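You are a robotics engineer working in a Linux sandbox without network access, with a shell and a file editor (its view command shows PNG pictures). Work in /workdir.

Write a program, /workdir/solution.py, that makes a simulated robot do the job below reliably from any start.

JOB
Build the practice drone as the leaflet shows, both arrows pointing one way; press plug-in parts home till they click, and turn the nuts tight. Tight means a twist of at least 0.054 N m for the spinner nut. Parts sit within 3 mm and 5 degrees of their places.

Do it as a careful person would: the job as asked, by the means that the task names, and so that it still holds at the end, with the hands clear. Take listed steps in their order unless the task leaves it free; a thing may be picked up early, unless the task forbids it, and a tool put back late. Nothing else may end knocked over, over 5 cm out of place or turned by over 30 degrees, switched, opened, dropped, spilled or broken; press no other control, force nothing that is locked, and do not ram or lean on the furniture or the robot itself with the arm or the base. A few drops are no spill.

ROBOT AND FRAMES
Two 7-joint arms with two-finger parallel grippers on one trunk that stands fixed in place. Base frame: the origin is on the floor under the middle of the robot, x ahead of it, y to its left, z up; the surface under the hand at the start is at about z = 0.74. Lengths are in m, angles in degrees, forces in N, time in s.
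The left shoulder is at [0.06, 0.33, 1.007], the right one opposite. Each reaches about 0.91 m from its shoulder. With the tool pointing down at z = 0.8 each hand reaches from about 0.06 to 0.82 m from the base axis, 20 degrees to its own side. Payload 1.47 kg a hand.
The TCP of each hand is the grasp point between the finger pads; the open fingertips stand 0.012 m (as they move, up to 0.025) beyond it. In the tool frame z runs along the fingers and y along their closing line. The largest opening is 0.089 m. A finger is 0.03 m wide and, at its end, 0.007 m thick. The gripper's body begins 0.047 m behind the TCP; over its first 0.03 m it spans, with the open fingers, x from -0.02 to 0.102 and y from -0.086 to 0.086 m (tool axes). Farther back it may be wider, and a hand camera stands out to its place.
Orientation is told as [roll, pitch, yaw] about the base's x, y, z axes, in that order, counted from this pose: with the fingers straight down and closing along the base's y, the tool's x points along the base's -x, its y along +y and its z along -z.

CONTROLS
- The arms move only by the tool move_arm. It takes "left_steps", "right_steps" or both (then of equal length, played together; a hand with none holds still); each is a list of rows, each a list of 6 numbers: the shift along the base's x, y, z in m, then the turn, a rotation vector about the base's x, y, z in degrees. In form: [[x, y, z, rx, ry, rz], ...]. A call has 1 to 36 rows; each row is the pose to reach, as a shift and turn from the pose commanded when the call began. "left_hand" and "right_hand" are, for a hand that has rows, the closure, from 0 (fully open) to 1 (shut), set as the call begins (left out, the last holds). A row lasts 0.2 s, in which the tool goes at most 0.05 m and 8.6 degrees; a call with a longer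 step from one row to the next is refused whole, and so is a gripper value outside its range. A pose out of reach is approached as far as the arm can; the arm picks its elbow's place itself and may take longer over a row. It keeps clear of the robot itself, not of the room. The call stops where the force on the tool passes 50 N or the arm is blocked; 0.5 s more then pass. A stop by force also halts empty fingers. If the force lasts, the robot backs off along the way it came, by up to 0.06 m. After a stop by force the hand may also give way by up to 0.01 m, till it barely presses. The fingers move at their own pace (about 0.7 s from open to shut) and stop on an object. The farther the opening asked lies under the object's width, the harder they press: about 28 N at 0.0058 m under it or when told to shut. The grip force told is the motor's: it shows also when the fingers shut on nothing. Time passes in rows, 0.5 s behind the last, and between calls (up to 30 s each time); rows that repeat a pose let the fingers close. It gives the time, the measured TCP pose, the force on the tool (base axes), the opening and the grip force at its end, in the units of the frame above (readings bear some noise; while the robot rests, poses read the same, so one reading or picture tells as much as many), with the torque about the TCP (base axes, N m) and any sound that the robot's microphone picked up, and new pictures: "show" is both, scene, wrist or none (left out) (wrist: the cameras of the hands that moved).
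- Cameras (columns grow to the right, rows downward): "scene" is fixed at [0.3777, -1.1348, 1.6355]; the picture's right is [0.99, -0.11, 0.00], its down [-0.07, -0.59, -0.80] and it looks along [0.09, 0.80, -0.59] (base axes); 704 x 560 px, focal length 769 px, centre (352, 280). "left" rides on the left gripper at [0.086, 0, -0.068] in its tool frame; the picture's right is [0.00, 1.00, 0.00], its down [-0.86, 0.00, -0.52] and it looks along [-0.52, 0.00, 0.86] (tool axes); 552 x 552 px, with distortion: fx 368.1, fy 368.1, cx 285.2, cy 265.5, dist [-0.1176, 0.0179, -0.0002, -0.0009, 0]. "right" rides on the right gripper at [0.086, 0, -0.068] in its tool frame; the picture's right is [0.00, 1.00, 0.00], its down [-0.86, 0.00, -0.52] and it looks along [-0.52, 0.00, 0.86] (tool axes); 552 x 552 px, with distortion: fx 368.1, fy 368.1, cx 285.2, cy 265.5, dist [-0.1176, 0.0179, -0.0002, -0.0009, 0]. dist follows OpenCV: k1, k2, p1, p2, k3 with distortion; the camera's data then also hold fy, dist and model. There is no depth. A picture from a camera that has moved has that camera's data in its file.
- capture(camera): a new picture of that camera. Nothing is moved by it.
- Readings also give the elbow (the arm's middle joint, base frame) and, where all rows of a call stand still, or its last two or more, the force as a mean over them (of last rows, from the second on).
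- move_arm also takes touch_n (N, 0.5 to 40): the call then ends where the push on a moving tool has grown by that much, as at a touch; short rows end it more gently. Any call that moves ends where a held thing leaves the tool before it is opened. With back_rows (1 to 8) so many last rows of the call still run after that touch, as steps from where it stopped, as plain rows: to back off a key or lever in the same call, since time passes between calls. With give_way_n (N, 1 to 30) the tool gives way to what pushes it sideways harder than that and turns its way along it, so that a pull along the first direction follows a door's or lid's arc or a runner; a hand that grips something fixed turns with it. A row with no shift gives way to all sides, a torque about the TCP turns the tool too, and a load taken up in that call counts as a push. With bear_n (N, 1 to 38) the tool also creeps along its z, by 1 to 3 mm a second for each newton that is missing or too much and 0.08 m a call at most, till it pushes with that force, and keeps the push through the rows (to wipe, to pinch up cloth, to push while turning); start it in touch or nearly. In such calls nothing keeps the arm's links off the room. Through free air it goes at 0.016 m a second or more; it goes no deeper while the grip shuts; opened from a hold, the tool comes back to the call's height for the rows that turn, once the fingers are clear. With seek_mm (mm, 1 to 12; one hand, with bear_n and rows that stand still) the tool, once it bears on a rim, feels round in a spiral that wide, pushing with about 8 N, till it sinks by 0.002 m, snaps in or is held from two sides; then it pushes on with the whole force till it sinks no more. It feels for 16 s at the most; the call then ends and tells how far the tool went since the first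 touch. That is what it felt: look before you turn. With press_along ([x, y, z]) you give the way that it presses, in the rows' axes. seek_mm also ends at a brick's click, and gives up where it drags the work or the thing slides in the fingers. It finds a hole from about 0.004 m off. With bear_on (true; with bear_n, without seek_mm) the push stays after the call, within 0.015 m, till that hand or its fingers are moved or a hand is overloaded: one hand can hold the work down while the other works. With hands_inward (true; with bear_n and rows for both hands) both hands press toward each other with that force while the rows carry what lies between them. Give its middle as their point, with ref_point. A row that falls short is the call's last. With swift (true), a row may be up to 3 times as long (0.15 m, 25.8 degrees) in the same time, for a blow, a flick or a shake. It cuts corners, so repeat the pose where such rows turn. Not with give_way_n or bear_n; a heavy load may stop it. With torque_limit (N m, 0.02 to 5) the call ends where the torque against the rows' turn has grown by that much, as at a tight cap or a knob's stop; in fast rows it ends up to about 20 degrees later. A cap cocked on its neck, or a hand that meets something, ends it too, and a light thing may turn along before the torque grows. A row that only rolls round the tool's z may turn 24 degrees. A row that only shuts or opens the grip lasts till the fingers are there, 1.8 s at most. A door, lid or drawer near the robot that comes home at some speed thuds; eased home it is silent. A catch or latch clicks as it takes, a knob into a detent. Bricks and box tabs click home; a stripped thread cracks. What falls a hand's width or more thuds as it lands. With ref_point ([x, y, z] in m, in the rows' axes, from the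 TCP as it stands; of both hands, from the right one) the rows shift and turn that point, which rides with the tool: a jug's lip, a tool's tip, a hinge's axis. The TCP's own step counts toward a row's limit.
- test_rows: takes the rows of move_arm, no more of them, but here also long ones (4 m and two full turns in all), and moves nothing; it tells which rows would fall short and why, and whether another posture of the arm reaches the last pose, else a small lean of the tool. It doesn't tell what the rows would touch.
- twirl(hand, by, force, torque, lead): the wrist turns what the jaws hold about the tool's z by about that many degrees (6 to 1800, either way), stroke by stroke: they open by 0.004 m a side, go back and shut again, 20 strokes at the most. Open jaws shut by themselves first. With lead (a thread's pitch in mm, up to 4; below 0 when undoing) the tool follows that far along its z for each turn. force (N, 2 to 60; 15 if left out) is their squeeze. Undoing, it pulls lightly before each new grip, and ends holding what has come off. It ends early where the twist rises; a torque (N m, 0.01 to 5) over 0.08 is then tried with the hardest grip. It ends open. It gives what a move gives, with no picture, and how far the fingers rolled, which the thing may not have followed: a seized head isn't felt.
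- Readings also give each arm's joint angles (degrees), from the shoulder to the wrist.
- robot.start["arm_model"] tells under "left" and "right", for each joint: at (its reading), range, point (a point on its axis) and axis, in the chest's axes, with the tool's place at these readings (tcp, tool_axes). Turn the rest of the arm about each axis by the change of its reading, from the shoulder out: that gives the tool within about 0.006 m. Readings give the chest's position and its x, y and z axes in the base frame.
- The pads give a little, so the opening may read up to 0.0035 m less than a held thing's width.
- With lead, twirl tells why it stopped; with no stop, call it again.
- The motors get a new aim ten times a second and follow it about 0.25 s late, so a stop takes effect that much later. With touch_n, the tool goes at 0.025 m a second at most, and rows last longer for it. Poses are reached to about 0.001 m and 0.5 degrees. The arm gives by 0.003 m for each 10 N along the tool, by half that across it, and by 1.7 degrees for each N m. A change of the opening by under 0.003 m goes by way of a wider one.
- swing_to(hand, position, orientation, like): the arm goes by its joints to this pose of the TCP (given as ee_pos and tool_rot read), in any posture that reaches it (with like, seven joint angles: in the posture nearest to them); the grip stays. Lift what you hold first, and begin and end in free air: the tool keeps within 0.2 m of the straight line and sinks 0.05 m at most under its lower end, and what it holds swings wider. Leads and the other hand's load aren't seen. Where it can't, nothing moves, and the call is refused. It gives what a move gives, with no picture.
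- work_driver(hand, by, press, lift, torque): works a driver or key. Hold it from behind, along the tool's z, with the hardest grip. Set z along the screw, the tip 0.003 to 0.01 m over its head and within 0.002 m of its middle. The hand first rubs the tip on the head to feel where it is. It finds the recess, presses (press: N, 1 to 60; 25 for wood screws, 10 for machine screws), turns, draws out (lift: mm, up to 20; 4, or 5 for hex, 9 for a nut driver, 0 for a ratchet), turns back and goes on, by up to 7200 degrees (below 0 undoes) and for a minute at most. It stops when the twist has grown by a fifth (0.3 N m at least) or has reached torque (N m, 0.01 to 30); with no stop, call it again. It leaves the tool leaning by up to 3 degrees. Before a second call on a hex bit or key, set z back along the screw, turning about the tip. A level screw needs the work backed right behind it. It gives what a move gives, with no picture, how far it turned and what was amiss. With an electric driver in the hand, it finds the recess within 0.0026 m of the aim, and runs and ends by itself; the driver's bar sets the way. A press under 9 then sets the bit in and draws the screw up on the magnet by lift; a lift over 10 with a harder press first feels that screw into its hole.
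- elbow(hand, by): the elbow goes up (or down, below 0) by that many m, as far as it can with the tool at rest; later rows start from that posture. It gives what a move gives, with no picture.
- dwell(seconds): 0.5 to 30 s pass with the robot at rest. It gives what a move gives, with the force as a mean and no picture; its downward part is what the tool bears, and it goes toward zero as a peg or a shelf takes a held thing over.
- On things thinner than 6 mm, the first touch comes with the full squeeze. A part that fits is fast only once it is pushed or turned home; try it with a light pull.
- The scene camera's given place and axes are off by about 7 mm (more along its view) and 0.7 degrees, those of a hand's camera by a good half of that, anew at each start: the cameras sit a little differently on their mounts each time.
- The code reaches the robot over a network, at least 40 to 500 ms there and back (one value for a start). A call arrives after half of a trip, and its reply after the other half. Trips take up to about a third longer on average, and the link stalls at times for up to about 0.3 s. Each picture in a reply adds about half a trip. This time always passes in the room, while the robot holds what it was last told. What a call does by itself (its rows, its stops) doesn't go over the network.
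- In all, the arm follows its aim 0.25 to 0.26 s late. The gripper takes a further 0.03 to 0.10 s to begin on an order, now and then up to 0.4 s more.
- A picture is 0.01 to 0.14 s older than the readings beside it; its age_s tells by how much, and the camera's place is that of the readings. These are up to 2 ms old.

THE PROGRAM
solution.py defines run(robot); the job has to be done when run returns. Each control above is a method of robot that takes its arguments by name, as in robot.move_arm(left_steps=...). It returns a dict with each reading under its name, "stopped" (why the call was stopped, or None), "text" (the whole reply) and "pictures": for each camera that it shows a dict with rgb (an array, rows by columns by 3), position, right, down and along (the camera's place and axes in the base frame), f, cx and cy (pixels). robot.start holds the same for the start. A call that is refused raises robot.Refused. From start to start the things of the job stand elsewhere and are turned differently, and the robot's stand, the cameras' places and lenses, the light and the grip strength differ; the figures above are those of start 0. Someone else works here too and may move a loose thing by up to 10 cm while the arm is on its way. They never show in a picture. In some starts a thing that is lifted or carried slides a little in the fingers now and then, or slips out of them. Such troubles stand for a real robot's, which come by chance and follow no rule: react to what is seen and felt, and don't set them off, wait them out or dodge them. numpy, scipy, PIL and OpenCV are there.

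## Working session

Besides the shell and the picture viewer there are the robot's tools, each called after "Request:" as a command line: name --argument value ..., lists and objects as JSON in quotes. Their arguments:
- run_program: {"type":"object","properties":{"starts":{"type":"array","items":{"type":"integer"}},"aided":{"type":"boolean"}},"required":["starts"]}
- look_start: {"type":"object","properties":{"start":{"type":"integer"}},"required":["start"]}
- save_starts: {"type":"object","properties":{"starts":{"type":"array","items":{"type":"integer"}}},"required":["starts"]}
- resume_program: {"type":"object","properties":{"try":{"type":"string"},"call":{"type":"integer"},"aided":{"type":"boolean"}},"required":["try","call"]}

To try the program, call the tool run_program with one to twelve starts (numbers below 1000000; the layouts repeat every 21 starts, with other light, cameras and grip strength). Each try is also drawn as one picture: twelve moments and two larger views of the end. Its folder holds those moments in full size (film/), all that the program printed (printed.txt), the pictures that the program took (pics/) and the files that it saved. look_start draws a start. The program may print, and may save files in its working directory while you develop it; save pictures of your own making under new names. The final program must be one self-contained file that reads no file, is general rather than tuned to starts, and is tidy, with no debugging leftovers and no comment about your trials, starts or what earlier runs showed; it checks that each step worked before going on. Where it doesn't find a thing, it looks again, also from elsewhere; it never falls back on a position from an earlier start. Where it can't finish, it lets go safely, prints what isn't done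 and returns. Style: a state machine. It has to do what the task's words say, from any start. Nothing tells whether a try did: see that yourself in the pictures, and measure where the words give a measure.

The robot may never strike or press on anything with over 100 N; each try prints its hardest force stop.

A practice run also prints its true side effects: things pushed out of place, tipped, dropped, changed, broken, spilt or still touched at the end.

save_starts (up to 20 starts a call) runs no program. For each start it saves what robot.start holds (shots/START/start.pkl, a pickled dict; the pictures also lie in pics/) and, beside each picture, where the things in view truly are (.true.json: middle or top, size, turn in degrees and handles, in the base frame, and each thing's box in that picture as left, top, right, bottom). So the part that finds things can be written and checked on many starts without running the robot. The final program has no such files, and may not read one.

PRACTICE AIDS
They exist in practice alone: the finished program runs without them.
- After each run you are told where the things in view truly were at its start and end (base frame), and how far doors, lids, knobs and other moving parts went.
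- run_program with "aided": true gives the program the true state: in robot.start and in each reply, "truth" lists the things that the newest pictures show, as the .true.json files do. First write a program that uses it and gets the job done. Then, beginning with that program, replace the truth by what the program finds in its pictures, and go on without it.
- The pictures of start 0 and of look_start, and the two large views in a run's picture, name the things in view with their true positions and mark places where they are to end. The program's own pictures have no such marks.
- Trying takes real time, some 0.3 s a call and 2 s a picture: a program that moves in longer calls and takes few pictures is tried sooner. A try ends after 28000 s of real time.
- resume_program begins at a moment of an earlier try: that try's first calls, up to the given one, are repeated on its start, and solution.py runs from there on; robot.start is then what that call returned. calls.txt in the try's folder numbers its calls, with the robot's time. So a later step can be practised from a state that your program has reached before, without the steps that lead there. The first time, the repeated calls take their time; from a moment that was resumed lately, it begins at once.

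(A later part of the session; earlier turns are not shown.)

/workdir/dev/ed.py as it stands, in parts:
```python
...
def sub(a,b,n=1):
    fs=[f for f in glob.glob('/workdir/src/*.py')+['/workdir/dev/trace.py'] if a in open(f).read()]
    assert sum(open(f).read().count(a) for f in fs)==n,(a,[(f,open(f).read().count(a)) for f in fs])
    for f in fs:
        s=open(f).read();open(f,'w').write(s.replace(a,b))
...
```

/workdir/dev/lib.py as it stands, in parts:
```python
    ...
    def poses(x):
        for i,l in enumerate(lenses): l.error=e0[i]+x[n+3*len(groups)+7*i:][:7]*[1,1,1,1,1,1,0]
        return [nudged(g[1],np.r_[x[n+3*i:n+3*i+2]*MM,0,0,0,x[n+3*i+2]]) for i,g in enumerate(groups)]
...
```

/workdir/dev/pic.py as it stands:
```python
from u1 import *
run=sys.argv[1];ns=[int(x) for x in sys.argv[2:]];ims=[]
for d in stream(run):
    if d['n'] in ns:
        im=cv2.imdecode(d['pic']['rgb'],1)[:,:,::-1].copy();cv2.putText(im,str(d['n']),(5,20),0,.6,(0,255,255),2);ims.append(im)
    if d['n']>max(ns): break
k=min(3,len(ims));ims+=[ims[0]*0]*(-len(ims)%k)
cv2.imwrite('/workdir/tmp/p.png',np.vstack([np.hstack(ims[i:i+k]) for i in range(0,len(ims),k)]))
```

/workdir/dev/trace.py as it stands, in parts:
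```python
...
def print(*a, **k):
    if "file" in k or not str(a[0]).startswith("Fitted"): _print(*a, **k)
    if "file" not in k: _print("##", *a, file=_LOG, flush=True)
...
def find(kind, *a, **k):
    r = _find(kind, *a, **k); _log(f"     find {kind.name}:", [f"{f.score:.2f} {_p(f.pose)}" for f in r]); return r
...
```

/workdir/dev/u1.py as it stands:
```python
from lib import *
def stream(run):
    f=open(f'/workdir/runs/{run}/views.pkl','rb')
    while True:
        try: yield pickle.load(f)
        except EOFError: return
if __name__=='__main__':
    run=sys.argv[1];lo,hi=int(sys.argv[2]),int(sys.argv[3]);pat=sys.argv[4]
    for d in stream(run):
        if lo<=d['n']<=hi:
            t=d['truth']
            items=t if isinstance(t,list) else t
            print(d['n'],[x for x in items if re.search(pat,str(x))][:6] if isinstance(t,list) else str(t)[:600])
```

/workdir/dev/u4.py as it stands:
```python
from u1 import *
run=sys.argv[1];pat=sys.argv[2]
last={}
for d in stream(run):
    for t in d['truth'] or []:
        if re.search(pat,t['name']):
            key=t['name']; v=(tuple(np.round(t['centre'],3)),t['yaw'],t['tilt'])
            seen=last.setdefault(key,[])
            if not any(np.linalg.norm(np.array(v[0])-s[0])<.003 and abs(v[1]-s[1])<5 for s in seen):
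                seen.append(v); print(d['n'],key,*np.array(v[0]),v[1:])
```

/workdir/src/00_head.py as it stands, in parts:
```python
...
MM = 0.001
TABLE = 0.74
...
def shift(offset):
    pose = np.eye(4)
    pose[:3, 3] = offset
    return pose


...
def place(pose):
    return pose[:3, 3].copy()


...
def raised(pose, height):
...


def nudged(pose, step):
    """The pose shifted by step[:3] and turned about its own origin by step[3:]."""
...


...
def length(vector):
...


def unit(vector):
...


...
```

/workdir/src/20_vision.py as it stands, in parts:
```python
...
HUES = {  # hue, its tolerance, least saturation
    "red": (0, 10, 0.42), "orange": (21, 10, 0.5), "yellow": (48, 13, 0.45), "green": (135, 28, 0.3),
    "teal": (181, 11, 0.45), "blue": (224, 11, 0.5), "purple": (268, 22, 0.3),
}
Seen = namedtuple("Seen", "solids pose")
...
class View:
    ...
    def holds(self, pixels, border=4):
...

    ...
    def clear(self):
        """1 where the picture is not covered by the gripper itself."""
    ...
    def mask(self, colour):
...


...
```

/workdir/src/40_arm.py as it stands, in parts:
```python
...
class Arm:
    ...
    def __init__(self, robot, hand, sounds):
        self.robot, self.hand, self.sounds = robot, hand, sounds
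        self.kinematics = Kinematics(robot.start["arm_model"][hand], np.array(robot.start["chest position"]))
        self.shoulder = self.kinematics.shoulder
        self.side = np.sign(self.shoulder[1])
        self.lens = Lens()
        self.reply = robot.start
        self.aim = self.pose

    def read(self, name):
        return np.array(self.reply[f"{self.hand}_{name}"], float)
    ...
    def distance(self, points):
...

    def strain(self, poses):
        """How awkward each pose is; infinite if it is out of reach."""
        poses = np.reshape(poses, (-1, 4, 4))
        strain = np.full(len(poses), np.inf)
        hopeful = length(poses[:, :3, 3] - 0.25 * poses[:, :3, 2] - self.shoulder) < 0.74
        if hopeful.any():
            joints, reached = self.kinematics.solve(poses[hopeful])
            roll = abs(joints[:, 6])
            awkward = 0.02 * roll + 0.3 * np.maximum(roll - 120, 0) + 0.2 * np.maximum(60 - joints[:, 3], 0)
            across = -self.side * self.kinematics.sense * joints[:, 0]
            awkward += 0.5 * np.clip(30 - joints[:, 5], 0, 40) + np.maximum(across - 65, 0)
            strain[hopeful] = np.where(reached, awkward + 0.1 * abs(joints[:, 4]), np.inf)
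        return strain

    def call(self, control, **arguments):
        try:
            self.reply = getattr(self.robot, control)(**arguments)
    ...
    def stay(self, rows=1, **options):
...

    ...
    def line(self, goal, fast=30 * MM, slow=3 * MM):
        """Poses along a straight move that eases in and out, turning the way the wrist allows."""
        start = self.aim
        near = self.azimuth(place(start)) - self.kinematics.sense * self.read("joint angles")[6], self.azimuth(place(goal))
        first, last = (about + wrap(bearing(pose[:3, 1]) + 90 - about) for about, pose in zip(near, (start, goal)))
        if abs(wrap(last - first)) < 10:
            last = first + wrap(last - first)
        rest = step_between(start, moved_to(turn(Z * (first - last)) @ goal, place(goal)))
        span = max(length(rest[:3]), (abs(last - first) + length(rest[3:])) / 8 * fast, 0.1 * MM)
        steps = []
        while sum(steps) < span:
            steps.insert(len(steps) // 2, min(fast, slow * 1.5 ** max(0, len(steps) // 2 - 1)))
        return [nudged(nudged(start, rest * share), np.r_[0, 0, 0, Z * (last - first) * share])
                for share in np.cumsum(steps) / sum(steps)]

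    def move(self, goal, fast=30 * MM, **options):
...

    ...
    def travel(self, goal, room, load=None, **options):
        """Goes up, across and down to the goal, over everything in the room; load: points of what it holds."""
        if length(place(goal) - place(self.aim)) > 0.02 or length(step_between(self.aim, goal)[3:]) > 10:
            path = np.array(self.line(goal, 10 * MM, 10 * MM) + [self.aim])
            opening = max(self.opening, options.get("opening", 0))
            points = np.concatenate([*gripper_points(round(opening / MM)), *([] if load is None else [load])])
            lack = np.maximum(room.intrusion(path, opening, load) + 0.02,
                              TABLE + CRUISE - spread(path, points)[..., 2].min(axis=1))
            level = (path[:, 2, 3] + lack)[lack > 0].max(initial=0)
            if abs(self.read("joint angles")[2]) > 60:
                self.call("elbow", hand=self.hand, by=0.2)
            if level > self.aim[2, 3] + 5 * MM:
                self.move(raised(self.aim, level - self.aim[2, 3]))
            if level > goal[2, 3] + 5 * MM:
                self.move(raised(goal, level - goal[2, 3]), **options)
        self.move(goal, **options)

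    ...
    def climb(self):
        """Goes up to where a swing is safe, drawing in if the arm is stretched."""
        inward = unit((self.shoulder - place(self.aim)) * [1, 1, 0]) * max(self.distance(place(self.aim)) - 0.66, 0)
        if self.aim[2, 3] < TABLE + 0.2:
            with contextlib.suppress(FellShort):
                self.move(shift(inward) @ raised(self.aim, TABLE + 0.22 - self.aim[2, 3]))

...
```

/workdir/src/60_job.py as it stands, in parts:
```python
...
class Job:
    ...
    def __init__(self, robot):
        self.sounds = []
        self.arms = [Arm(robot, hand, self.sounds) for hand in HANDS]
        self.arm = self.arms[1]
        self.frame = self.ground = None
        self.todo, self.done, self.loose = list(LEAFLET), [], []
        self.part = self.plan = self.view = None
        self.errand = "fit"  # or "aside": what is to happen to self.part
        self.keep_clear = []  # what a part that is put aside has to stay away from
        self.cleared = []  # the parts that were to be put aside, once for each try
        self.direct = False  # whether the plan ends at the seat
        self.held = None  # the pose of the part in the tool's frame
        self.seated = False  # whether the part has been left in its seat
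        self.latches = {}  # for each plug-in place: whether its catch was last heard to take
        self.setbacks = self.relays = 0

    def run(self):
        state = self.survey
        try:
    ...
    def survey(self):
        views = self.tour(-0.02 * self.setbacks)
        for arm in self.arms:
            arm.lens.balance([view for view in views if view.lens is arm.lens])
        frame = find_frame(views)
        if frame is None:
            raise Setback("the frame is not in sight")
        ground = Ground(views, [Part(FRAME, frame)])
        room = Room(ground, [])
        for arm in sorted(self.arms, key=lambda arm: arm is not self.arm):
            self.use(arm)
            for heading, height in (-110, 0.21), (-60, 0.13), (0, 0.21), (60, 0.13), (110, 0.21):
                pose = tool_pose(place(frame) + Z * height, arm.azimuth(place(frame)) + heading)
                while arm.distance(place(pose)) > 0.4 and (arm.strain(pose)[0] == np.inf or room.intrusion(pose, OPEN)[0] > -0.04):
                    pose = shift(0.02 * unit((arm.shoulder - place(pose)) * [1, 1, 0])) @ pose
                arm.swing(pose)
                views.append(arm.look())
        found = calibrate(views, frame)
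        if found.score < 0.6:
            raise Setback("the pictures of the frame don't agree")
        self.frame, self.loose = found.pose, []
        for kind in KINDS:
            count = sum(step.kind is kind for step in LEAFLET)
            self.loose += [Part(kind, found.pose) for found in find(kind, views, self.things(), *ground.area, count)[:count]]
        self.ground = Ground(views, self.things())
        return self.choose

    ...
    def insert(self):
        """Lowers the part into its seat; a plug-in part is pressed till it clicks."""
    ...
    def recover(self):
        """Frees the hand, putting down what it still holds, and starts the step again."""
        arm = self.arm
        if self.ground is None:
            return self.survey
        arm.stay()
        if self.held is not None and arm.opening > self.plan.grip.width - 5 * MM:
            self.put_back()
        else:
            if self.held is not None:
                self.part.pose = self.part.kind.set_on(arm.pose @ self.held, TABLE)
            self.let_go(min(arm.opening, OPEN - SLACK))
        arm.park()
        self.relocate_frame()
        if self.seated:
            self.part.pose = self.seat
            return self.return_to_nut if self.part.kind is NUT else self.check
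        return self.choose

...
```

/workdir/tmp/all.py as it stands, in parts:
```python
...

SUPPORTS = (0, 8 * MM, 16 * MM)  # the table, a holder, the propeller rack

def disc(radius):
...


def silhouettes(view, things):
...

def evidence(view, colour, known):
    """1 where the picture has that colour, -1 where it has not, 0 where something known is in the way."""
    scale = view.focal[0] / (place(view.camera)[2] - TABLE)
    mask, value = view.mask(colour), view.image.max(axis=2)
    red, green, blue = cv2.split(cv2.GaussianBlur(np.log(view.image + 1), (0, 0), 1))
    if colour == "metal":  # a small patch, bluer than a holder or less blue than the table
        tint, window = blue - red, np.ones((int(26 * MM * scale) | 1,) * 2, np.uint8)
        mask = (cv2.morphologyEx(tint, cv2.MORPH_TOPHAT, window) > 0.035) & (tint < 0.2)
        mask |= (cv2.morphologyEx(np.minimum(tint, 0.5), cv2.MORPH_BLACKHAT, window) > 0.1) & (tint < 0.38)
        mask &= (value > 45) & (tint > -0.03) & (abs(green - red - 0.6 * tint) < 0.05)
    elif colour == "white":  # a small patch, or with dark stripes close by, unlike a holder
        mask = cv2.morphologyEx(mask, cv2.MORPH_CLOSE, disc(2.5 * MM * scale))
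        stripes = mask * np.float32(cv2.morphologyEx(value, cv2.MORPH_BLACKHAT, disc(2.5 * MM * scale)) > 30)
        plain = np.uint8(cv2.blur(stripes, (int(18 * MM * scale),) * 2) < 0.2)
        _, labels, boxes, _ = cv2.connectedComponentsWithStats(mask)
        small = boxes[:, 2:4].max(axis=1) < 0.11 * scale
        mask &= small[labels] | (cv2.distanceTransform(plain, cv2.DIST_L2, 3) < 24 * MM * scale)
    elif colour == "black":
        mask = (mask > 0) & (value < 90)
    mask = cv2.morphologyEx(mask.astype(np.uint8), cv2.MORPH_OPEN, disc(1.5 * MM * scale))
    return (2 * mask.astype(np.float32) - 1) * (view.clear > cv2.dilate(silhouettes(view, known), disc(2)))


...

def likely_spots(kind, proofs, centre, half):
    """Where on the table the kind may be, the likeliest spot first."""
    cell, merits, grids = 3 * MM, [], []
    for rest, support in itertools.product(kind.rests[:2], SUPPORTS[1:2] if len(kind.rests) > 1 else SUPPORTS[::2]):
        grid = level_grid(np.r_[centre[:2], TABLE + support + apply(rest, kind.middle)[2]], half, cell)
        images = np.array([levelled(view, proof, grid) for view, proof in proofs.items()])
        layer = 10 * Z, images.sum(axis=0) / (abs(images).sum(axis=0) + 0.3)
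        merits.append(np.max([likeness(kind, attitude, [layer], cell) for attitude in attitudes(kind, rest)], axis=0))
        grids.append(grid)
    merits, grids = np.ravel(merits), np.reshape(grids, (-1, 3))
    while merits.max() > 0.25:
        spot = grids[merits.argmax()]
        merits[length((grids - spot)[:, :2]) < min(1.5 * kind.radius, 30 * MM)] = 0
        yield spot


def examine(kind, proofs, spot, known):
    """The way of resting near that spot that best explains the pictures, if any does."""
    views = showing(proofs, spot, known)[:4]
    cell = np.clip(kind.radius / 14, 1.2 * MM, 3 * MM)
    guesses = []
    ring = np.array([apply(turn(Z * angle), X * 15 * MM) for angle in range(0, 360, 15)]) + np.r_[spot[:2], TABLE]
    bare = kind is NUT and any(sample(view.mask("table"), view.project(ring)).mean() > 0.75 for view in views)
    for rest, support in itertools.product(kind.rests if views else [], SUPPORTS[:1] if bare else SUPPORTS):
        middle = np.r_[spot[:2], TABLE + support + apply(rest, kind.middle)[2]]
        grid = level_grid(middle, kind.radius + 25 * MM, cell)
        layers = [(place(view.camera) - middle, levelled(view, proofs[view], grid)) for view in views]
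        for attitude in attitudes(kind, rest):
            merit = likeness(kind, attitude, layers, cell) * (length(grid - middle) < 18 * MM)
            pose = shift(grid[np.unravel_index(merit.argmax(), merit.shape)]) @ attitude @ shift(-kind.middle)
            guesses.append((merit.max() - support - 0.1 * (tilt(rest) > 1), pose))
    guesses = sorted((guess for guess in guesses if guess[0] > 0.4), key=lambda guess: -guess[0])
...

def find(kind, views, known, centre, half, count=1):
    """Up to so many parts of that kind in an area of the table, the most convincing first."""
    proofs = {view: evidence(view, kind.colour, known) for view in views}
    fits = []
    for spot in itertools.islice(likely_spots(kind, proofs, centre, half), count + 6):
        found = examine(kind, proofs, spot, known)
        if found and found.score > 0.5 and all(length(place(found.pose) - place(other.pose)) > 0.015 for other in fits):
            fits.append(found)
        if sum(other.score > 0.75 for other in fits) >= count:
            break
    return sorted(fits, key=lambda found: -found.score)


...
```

View /workdir/runs/023_start34/film.png

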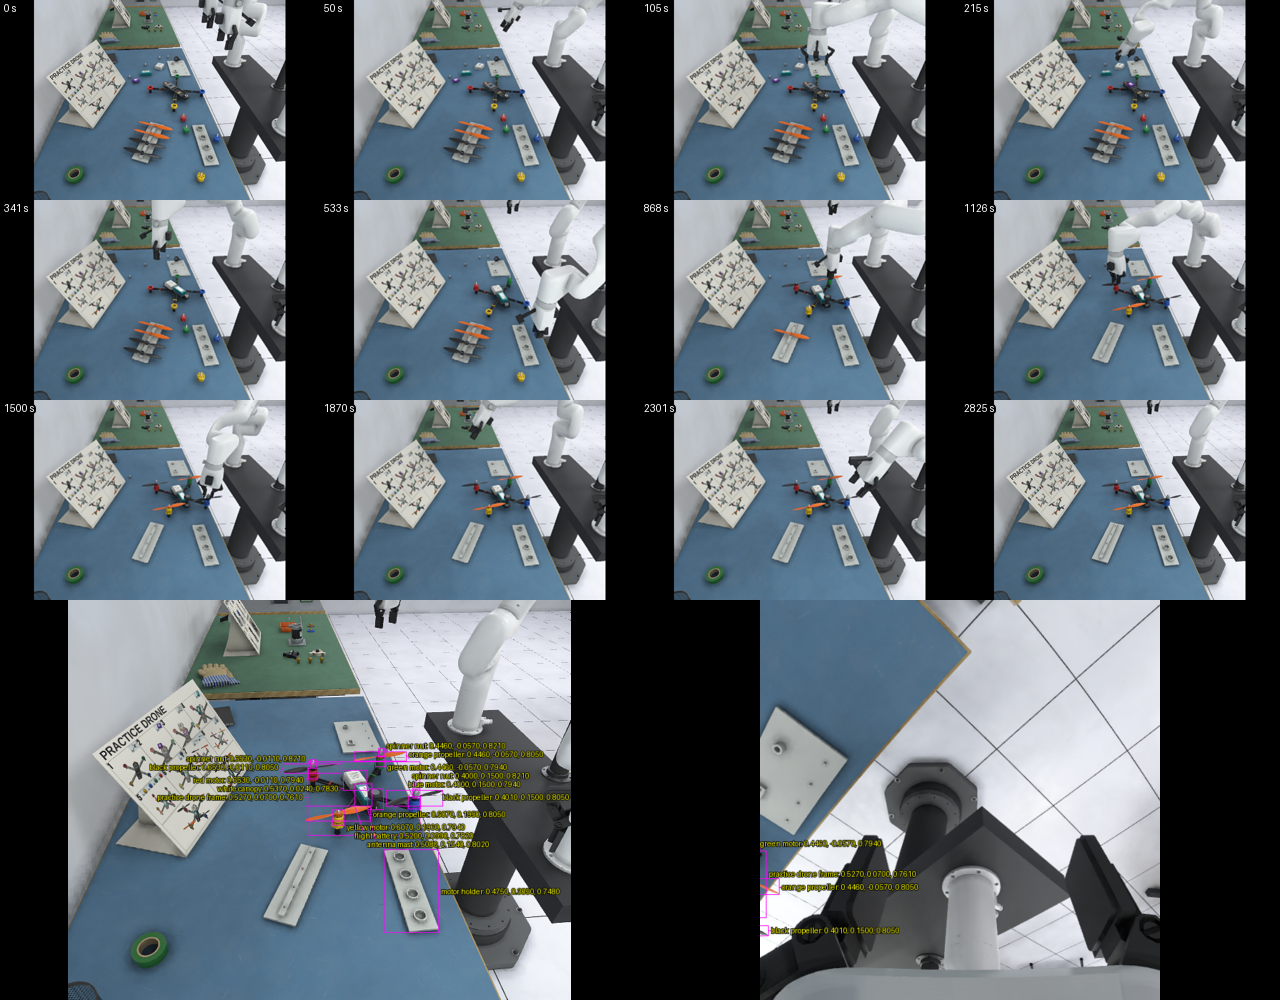

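```bash
cd /workdir/dev; python u4.py 023_start34 "nut" | tail -8; grep -h "left the tool" ../runs/0*/trace.txt | grep -v "##" | cut -c1-130; for r in 023_start40 023_start31 017_start36; do echo $r; python u4.py $r nut | awk '$NF!="0)"' | tail -4; done
```

```text
468 spinner nut 0.526 -0.469 0.784 (-172.0, 0)
472 spinner nut 0.447 -0.057 0.854 (-119.0, 0)
490 spinner nut 0.446 -0.056 0.821 (-119.0, 0)
508 spinner nut 0.705 -0.352 0.783 (-7.0, 0)
512 spinner nut 0.4 0.149 0.854 (56.0, 0)
529 spinner nut 0.4 0.15 0.821 (61.0, 0)
547 spinner nut 0.814 -0.196 0.784 (98.0, 0)
557 spinner nut 0.91 -0.15 0.751 (112.0, 90)
  217 504.3 l move_20  [570.  157.8 108.4] y-19.6 t0.6 F[-0.7 -0.6 -0.1] w0.1 J=[ 28 109 -14  51   9]  the held thing left the too
  217 498.8 l move_9  [568.6 273.5 108.4] y-11.3 t0.1 F[ 0.7 -0.1  0.8] w0.1 J=[147 117  14  48 -15]  the held thing left the tool
  744 1951.2 r move_11  [ 594.1 -430.5   94.8] y-13.7 t0.4 F[-0.2  0.4  0.6] w0.1 J=[ 12 109  -7  48   8]  the held thing left the
  805 2086.5 r move_20  [ 647.3 -246.4  128.2] y4.2 t0.2 F[ 1.   1.6 -0.2] w0.0 J=[-14  94   8  58  -1] ['thud'] the held thing le
  170 380.8 r move_20  [665.3  20.  115.6] y-0.5 t19.9 F[-0.4  2.5 -0.2] w0.1 J=[ 21  83 -35  44  54]  the held thing left the too
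  296 667.0 l move_5  [495.6 340.5 111. ] y3.9 t0.1 F[-0.1  0.3  0. ] w0.0 J=[ 21 134  -2  43   4]  the held thing left the tool 
  549 1651.6 r move_20  [ 726.4 -165.2  106.1] y-30.3 t20.0 F[-0.3 -0.9 -0.6] w0.1 J=[ -8  85 -14  42  58]  the held thing left th
  538 1688.9 r move_20  [ 398.2 -172.7  128.3] y1.0 t0.4 F[0.1 0.5 0.2] w0.0 J=[-15 145  -4  45  27]  the held thing left the tool
023_start40
586 spinner nut 0.575 -0.36 0.787 (-78.0, 15)
611 spinner nut 0.58 -0.36 0.783 (-79.0, 1)
616 spinner nut 0.38 -0.079 0.854 (-43.0, 1)
618 spinner nut 0.382 -0.077 0.852 (-43.0, 1)
023_start31
537 spinner nut 0.456 0.113 0.853 (-159.0, 1)
017_start36
948 spinner nut 0.781 -0.418 0.781 (72.0, 90)
953 spinner nut 0.734 -0.417 0.786 (-46.0, 16)
987 spinner nut 0.467 -0.101 0.825 (-103.0, 1)
1005 spinner nut 0.467 -0.101 0.825 (-98.0, 1)
```

```bash
cd /workdir/dev; cat > /tmp/a.py <<'E'
from u1 import *
ns=[]
for d in stream('023_start34'):
    for t in d['truth'] or []:
        if 'nut' in t['name'] and t['centre'][0]>.85: ns.append((d['n'],d['hand'],t['centre']))
print(ns[:8],len(ns))
E
PYTHONPATH=. python /tmp/a.py; grep -n "find spinner" ../runs/023_start34/trace.txt | tail -15 | head -5 | cut -c1-200
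```

```text
911:     find spinner nut: ['0.73 [ 815.2 -195.7    0. ] y50.8 t0.0']
955:     find spinner nut: []
965:     find spinner nut: []
1007:     find spinner nut: []
1064:     find spinner nut: []Traceback (most recent call last):
  File "/tmp/a.py", line 1, in <module>
    from u1 import *
  File "/workdir/dev/u1.py", line 1, in <module>
    from lib import *
  File "/workdir/dev/lib.py", line 3, in <module>
    exec(''.join(open(f).read() for f in sorted(glob.glob('/workdir/src/*.py'))))
    ~~~~^^^^^^^^^^^^^^^^^^^^^^^^^^^^^^^^^^^^^^^^^^^^^^^^^^^^^^^^^^^^^^^^^^^^^^^^^
  File "<string>", line 17, in <module>
ModuleNotFoundError: No module named 'cv2'
```

```bash
cd /workdir/dev; cp /tmp/a.py a.py; python a.py
```

```text
[(557, 'right', [0.91, -0.15, 0.751]), (560, 'right', [0.91, -0.15, 0.751]), (562, 'right', [0.91, -0.15, 0.751]), (566, 'right', [0.91, -0.15, 0.751]), (570, 'right', [0.91, -0.15, 0.751]), (573, 'right', [0.91, -0.15, 0.751]), (577, 'left', [0.91, -0.15, 0.751]), (579, 'left', [0.91, -0.15, 0.751])] 244
```

```bash
cd /workdir/dev; python pic.py 023_start34 560 562 570
```

```text
(no output)
```

View /workdir/tmp/p.png

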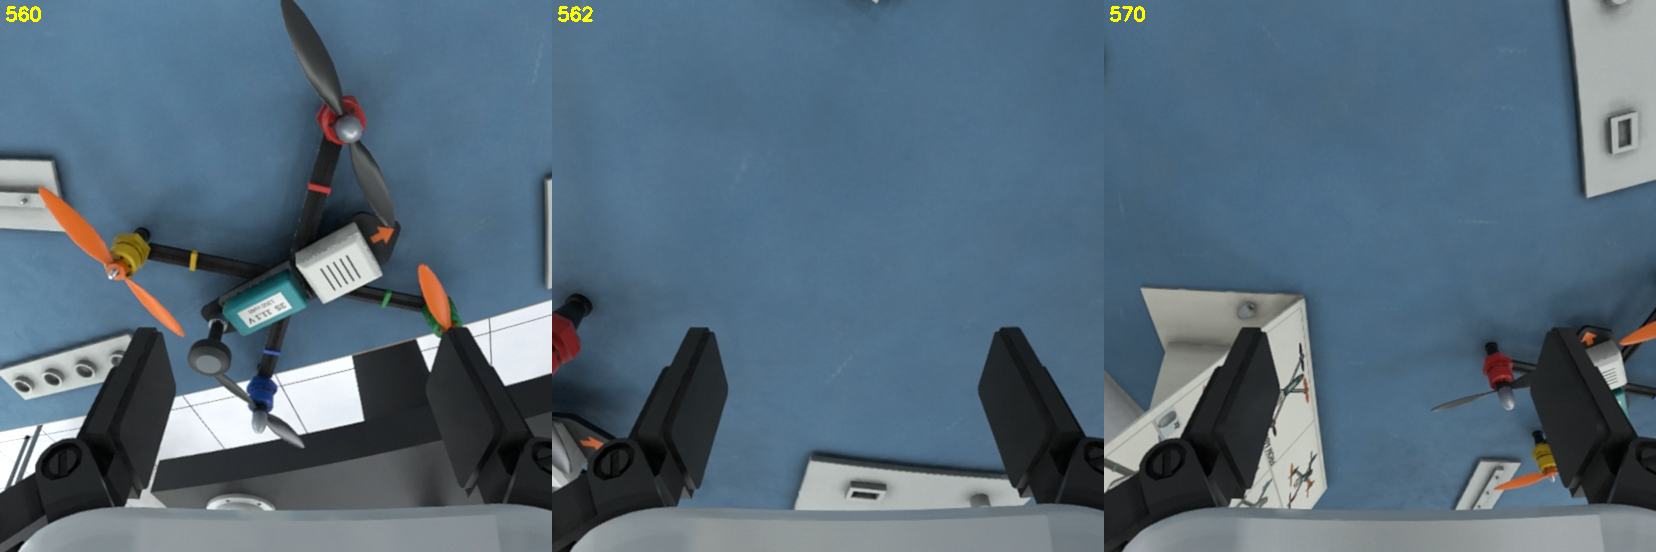

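```bash
cd /workdir; f=runs/023_start35/trace.txt; for n in $(grep -n "## Trying" $f | cut -d: -f1); do head -$n $f | grep -E "plan " | tail -1 | cut -c1-150; sed -n "$((n-3)),$((n-1))p" $f | cut -c1-130; done; grep -n "find spinner" $f | cut -c1-90 | tail -16
```

```text
     plan fit direct=False right cost 28 lean 10 w71 from [ 788.  -304.3    0. ] y61.5 t0.0 to [ 734. -310.    0.] y-88.5 t0.0 0.6s
grasp [battery] real 443
  125 273.8 r move_20 {'hand': 0.07} [ 778.2 -321.8   95.5] y-34.5 t9.3 F[-0.4  0.4  0. ] w82.9 J=[-29  60  21  60  28]   
  126 275.8 r move_18 {'hand': 0.07} [ 779.9 -314.5   93.2] y-76.0 t0.2 F[-0.8 -0.3 -0.3] w82.9 J=[-27  21  26  86  72]   
     plan fit direct=False right cost 28 lean 10 w71 from [ 788.1 -304.3    0. ] y61.5 t0.0 to [ 734. -310.    0.] y-88.5 t0.0 0.6s
grasp [battery] real 495
  144 322.7 r move_20 {'hand': 0.07} [ 778.6 -321.3   96.2] y-34.8 t9.1 F[ 0.  -0.9  0.8] w82.7 J=[-34  60  26  62  26]   
  145 325.1 r move_18 {'hand': 0.07} [ 781.3 -312.8   94.4] y-79.2 t1.0 F[ 0.6 -0.3  0.5] w82.7 J=[-11  27  11  82  78]   
     plan fit direct=False right cost 28 lean 10 w71 from [ 788.  -304.3    0. ] y61.5 t0.0 to [ 734. -310.    0.] y-88.5 t0.0 0.6s
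grasp [battery] real 544
  163 370.1 r move_20 {'hand': 0.07} [ 779.  -322.    95.3] y-34.4 t9.0 F[ 0.   0.7 -0.1] w82.8 J=[-34  59  26  62  26]   
  164 372.1 r move_18 {'hand': 0.07} [ 781.1 -316.1   93.3] y-72.7 t0.5 F[-0.7 -0.5 -0.1] w82.8 J=[-27  24  26  84  69]   
     plan fit direct=False right cost 28 lean 10 w71 from [ 788.1 -304.3    0. ] y61.5 t0.0 to [ 734. -310.    0.] y-88.5 t0.0 0.6s
grasp [battery] real 596
  182 418.4 r move_20 {'hand': 0.07} [ 779.  -321.7   95.3] y-34.5 t8.9 F[-0.2  0.7  0. ] w82.9 J=[-33  59  26  62  26]   
  183 420.8 r move_18 {'hand': 0.07} [ 780.9 -314.3   93.4] y-76.2 t0.4 F[-0.1  0.3  0.3] w82.9 J=[-26  17  26  87  73]   
     plan fit direct=False right cost 28 lean 10 w71 from [ 788.2 -304.2    0. ] y61.5 t0.0 to [ 734. -310.    0.] y-88.5 t0.0 0.6s
grasp [battery] real 646
  201 465.8 r move_20 {'hand': 0.07} [ 778.9 -321.8   95.6] y-34.8 t8.9 F[ 0.2  0.1 -0.1] w82.9 J=[-35  59  27  62  26]   
  202 468.1 r move_18 {'hand': 0.07} [ 780.9 -314.4   94.1] y-79.4 t1.0 F[-0.7 -0.3 -0.8] w82.9 J=[-24  18  25  87  76]   
     plan fit direct=False right cost 28 lean 10 w71 from [ 788.1 -304.3    0. ] y61.5 t0.0 to [ 734. -310.    0.] y-88.5 t0.0 0.6s
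     fit/track_held 0.69 n243 d[-0.  -0.  -0.5][-0.8  0.5 -0. ]
  230 534.8 r move_11  [ 786.7 -307.5  130. ] y-118.6 t9.7 F[ 0.1 -0.7 -0.5] w71.9 J=[  1  42   9  74 116]   
  231 537.5 r move_20  [ 780.7 -307.1  129.7] y-97.6 t10.0 F[ 0.5 -0.5 -1.8] w71.9 J=[ 5 27  5 84 96]   
74:     find spinner nut: ['0.77 [681.3 -90.4   0. ] y3.2 t0.0', '0.69 [ 536.  -484.7    7
440:     find spinner nut: ['0.81 [ 414.1 -171.9    0. ] y-39.5 t0.0']
631:     find spinner nut: ['0.71 [681.8 -89.9   0. ] y7.9 t0.0']
981:     find spinner nut: ['0.84 [ 536.3 -485.3    7.9] y119.9 t90.0']
1024:     find spinner nut: ['0.79 [ 507.7 -525.3    0. ] y-42.3 t0.0']
1092:     find spinner nut: ['0.78 [ 579.4 -234.3    0. ] y13.8 t0.0']
1158:     find spinner nut: ['0.79 [ 492.7 -189.     0. ] y-13.3 t0.0']
1226:     find spinner nut: ['0.74 [ 629.4 -416.6    0. ] y-12.3 t0.0']
```

```bash
cd /workdir; cp -r src tmp/src_ctx5; cat dev/ed.py; cat > tmp/e.py <<'E'
import sys; sys.path.insert(0,'dev')
from ed import *
# paths stay within reach
sub('''        return [nudged(nudged(start, rest * share), np.r_[0, 0, 0, Z * (last - first) * share])
                for share in np.cumsum(steps) / sum(steps)]
''','''        poses = [nudged(nudged(start, rest * share), np.r_[0, 0, 0, Z * (last - first) * share])
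                 for share in np.cumsum(steps) / sum(steps)]
        farthest = max(self.stretch(start), self.stretch(goal), 0.66)
        return [self.drawn_in(pose, self.stretch(pose) - farthest) for pose in poses]
''')
sub('''"""Poses along a straight move that eases in and out, turning the way the wrist allows."""''','''"""Poses along a direct move that eases in and out, stays within reach and turns the way the wrist allows."""''')
sub('''    def strain(self, poses):''','''    def stretch(self, poses):
        """How far the wrist is from the shoulder."""
        return length(poses[..., :3, 3] - 0.25 * poses[..., :3, 2] - self.shoulder)

    def drawn_in(self, pose, by):
        return shift(unit((self.shoulder - place(pose)) * [1, 1, 0]) * max(by, 0)) @ pose

    def strain(self, poses):''')
sub("hopeful = length(poses[:, :3, 3] - 0.25 * poses[:, :3, 2] - self.shoulder) < 0.74","hopeful = self.stretch(poses) < 0.74")
sub('''        inward = unit((self.shoulder - place(self.aim)) * [1, 1, 0]) * max(self.distance(place(self.aim)) - 0.66, 0)
''','')
sub("self.move(shift(inward) @ raised(self.aim, TABLE + 0.22 - self.aim[2, 3]))","self.move(self.drawn_in(raised(self.aim, TABLE + 0.22 - self.aim[2, 3]), self.distance(place(self.aim)) - 0.66))")
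sub("pose = shift(0.02 * unit((arm.shoulder - place(pose)) * [1, 1, 0])) @ pose","pose = arm.drawn_in(pose, 0.02)")
# what failed is not tried in the same way for ever
sub('''            strain[hopeful] = np.where(reached, awkward + 0.1 * abs(joints[:, 4]), np.inf)
''','''            strain[hopeful] = np.where(reached, awkward + 0.1 * abs(joints[:, 4]), np.inf)
        for pose in self.shunned:
            alike = (poses[:, :3, :3] * pose[:3, :3]).sum(axis=(1, 2)) > 1 + 2 * np.cos(np.radians(22))
            strain += 6 * (alike & (length((poses - pose)[:, :2, 3]) < 0.04))
''')
sub('''        self.reply = robot.start
        self.aim = self.pose
''','''        self.reply = robot.start
        self.aim = self.destination = self.pose
        self.shunned = []  # destinations at which something went wrong
''')
sub('''load: points of what it holds."""
''','''load: points of what it holds."""
        self.destination = goal
''')
sub('''        arm.stay()
        if self.held is not None and''','''        arm.shunned.append(arm.destination)
        arm.stay()
        if self.held is not None and''')
sub('''        self.setbacks = self.relays = 0
        print(f"Fitted''','''        self.setbacks = self.relays = 0
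        for arm in self.arms:
            arm.shunned.clear()
        print(f"Fitted''')
# finding parts on the drone
sub("SUPPORTS = (0, 8 * MM, 16 * MM)  # the table, a holder, the propeller rack",
"""SUPPORTS = np.array([0, 8, 16]) * MM  # the table, a holder, the propeller rack
FLOORS = np.array([0, 22, 46]) * MM  # added to these, they give the heights at which a part may lie on the drone""")
sub('''def evidence(view, colour, known):
    """1 where the picture has that colour, -1 where it has not, 0 where something known is in the way."""''',
'''def evidence(view, colour, known, on_top):
    """1 where the picture has that colour, -1 where it has not, 0 where it shows something known.

    With on_top the colour also counts in front of known things that look different.
    """''')
sub('''    return (2 * mask.astype(np.float32) - 1) * (view.clear > cv2.dilate(silhouettes(view, known), disc(2)))
''','''    alike = {"metal": ("metal", "grey"), "white": ("white", "grey")}.get(colour, (colour,))
    mimics = [Seen([solid for solid in thing.solids if solid.colour in alike or not on_top], thing.pose) for thing in known]
    present, absent = (np.float32(view.clear > cv2.dilate(silhouettes(view, things), disc(2))) for things in (mimics, known))
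    return np.where(mask, present, -absent)
''')
sub("def likely_spots(kind, proofs, centre, half):","def likely_spots(kind, proofs, centre, half, supports):")
sub("SUPPORTS[1:2] if len(kind.rests) > 1 else SUPPORTS[::2]","supports[1:2] if len(kind.rests) > 1 else supports[::2]")
sub("def examine(kind, proofs, spot, known):","def examine(kind, proofs, spot, known, supports):")
sub("SUPPORTS[:1] if bare else SUPPORTS","[0] if bare else supports")
sub('''def find(kind, views, known, centre, half, count=1):
    """Up to so many parts of that kind in an area of the table, the most convincing first."""
    proofs = {view: evidence(view, kind.colour, known) for view in views}''','''def find(kind, views, known, centre, half, count=1, floor=0):
    """Up to so many parts of that kind in an area of the table, the most convincing first."""
    proofs = {view: evidence(view, kind.colour, known, floor > 0 or kind.colour in HUES) for view in views}''')
sub("likely_spots(kind, proofs, centre, half), count + 6","likely_spots(kind, proofs, centre, half, floor + SUPPORTS), count + 6")
sub("found = examine(kind, proofs, spot, known)","found = examine(kind, proofs, spot, known, floor + SUPPORTS)")
E
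python tmp/e.py; ls shots | tr '\n' ' '; head -30 dev/f2.py
```

```text
import glob
def sub(a,b,n=1):
    fs=[f for f in glob.glob('/workdir/src/*.py')+['/workdir/dev/trace.py'] if a in open(f).read()]
    assert sum(open(f).read().count(a) for f in fs)==n,(a,[(f,open(f).read().count(a)) for f in fs])
    for f in fs:
        s=open(f).read();open(f,'w').write(s.replace(a,b))
def redef(name,text,where=None):
    import re
    fs=[f for f in glob.glob('/workdir/src/*.py') if re.search(rf'^ *(def|class) {name}[(:]',open(f).read(),re.M) and (where is None or where in f)];assert len(fs)==1,(name,fs)
    L=open(fs[0]).read().split('\n');ids=[i for i,l in enumerate(L) if re.match(rf' *(def|class) {name}[(:]',l)];assert len(ids)==1,(name,ids)
    i=ids[0];ind=len(L[i])-len(L[i].lstrip());j=i+1
    while j<len(L) and (not L[j].strip() or len(L[j])-len(L[j].lstrip())>ind): j+=1
    if text:
        while not L[j-1].strip(): j-=1
    L[i:j]=text.strip('\n').split('\n') if text else []
    open(fs[0],'w').write('\n'.join(L))
0 1 10 11 12 13 14 15 16 17 18 19 2 20 3 4 5 6 7 8 9 from shapes import *
F,c=pickle.load(open('tmp/cal1.pkl','rb'));L={h:Lens() for h in HANDS}
for h in HANDS: L[h].error,L[h].gain=c[h]
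def g(*pats): return old(sum([sorted(glob.glob('runs/'+p+'.pkl')) for p in pats],[]),L)
ims=[]
def do(make,P,groups,**k):
    groups=[(vs,fit(vs,make(types.SimpleNamespace(**P)),p,reaches=(5,3)).pose) for vs,p in groups]
    S,Ps=fitdims(make,P,groups,**k);print('   ',[(place(p).round(4),bearing(p[:3,0]).round(1)) for p in Ps])
    for v in groups[0][0][-3:]: ims.append(draw(v,S,Ps[0],size=280))
do(controller,CO,[(g('006_start0/fc_[ab]','006_start0/fc_v?','004_start0/fc1'),tp(.409,-.439,.74,-69))])
do(canopy,CA,[(g('006_start0/can_[ab]','006_start0/can_v?','004_start0/can1'),tp(.736,-.419,.74,-136))])
do(battery,BA,[(g('006_start0/bat_[ab]','006_start0/bat_v?','004_start0/bat1'),tp(.604,-.191,.74,95))])
do(motor,MO,[(g('00[68]_start0/blue_[ab]','006_start0/blue_v?'),tp(.602,.2605,.74,-10))],fixed=['ph'])
do(nut,NU,[(g('009_start0/n1_[ab]','009_start0/n1_v?','004_start0/mast1','004_start0/fc1'),tp(.475,-.2835,.748,132)),(g('008_start0/n1_e','009_start0/n1_[efg]'),tp(.401,.048,.74,-93))])
do(mast,MA,[(g('009_start0/n1_a','009_start0/n1_v?','004_start0/mast1'),tp(.416,-.306,.748,0))])
do(prop,PR,[(g('008_start0/op_[ab]','008_start0/op_v?'),tp(.653,.343,.756,15))])
do(lambda p:prop(p,'black'),{**PR,'tw':-.28},[(g('008_start0/bp_[ab]','008_start0/bp_v?'),tp(.626,.447,.756,15))])
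mont(ims,6,'tmp/a.png')
```

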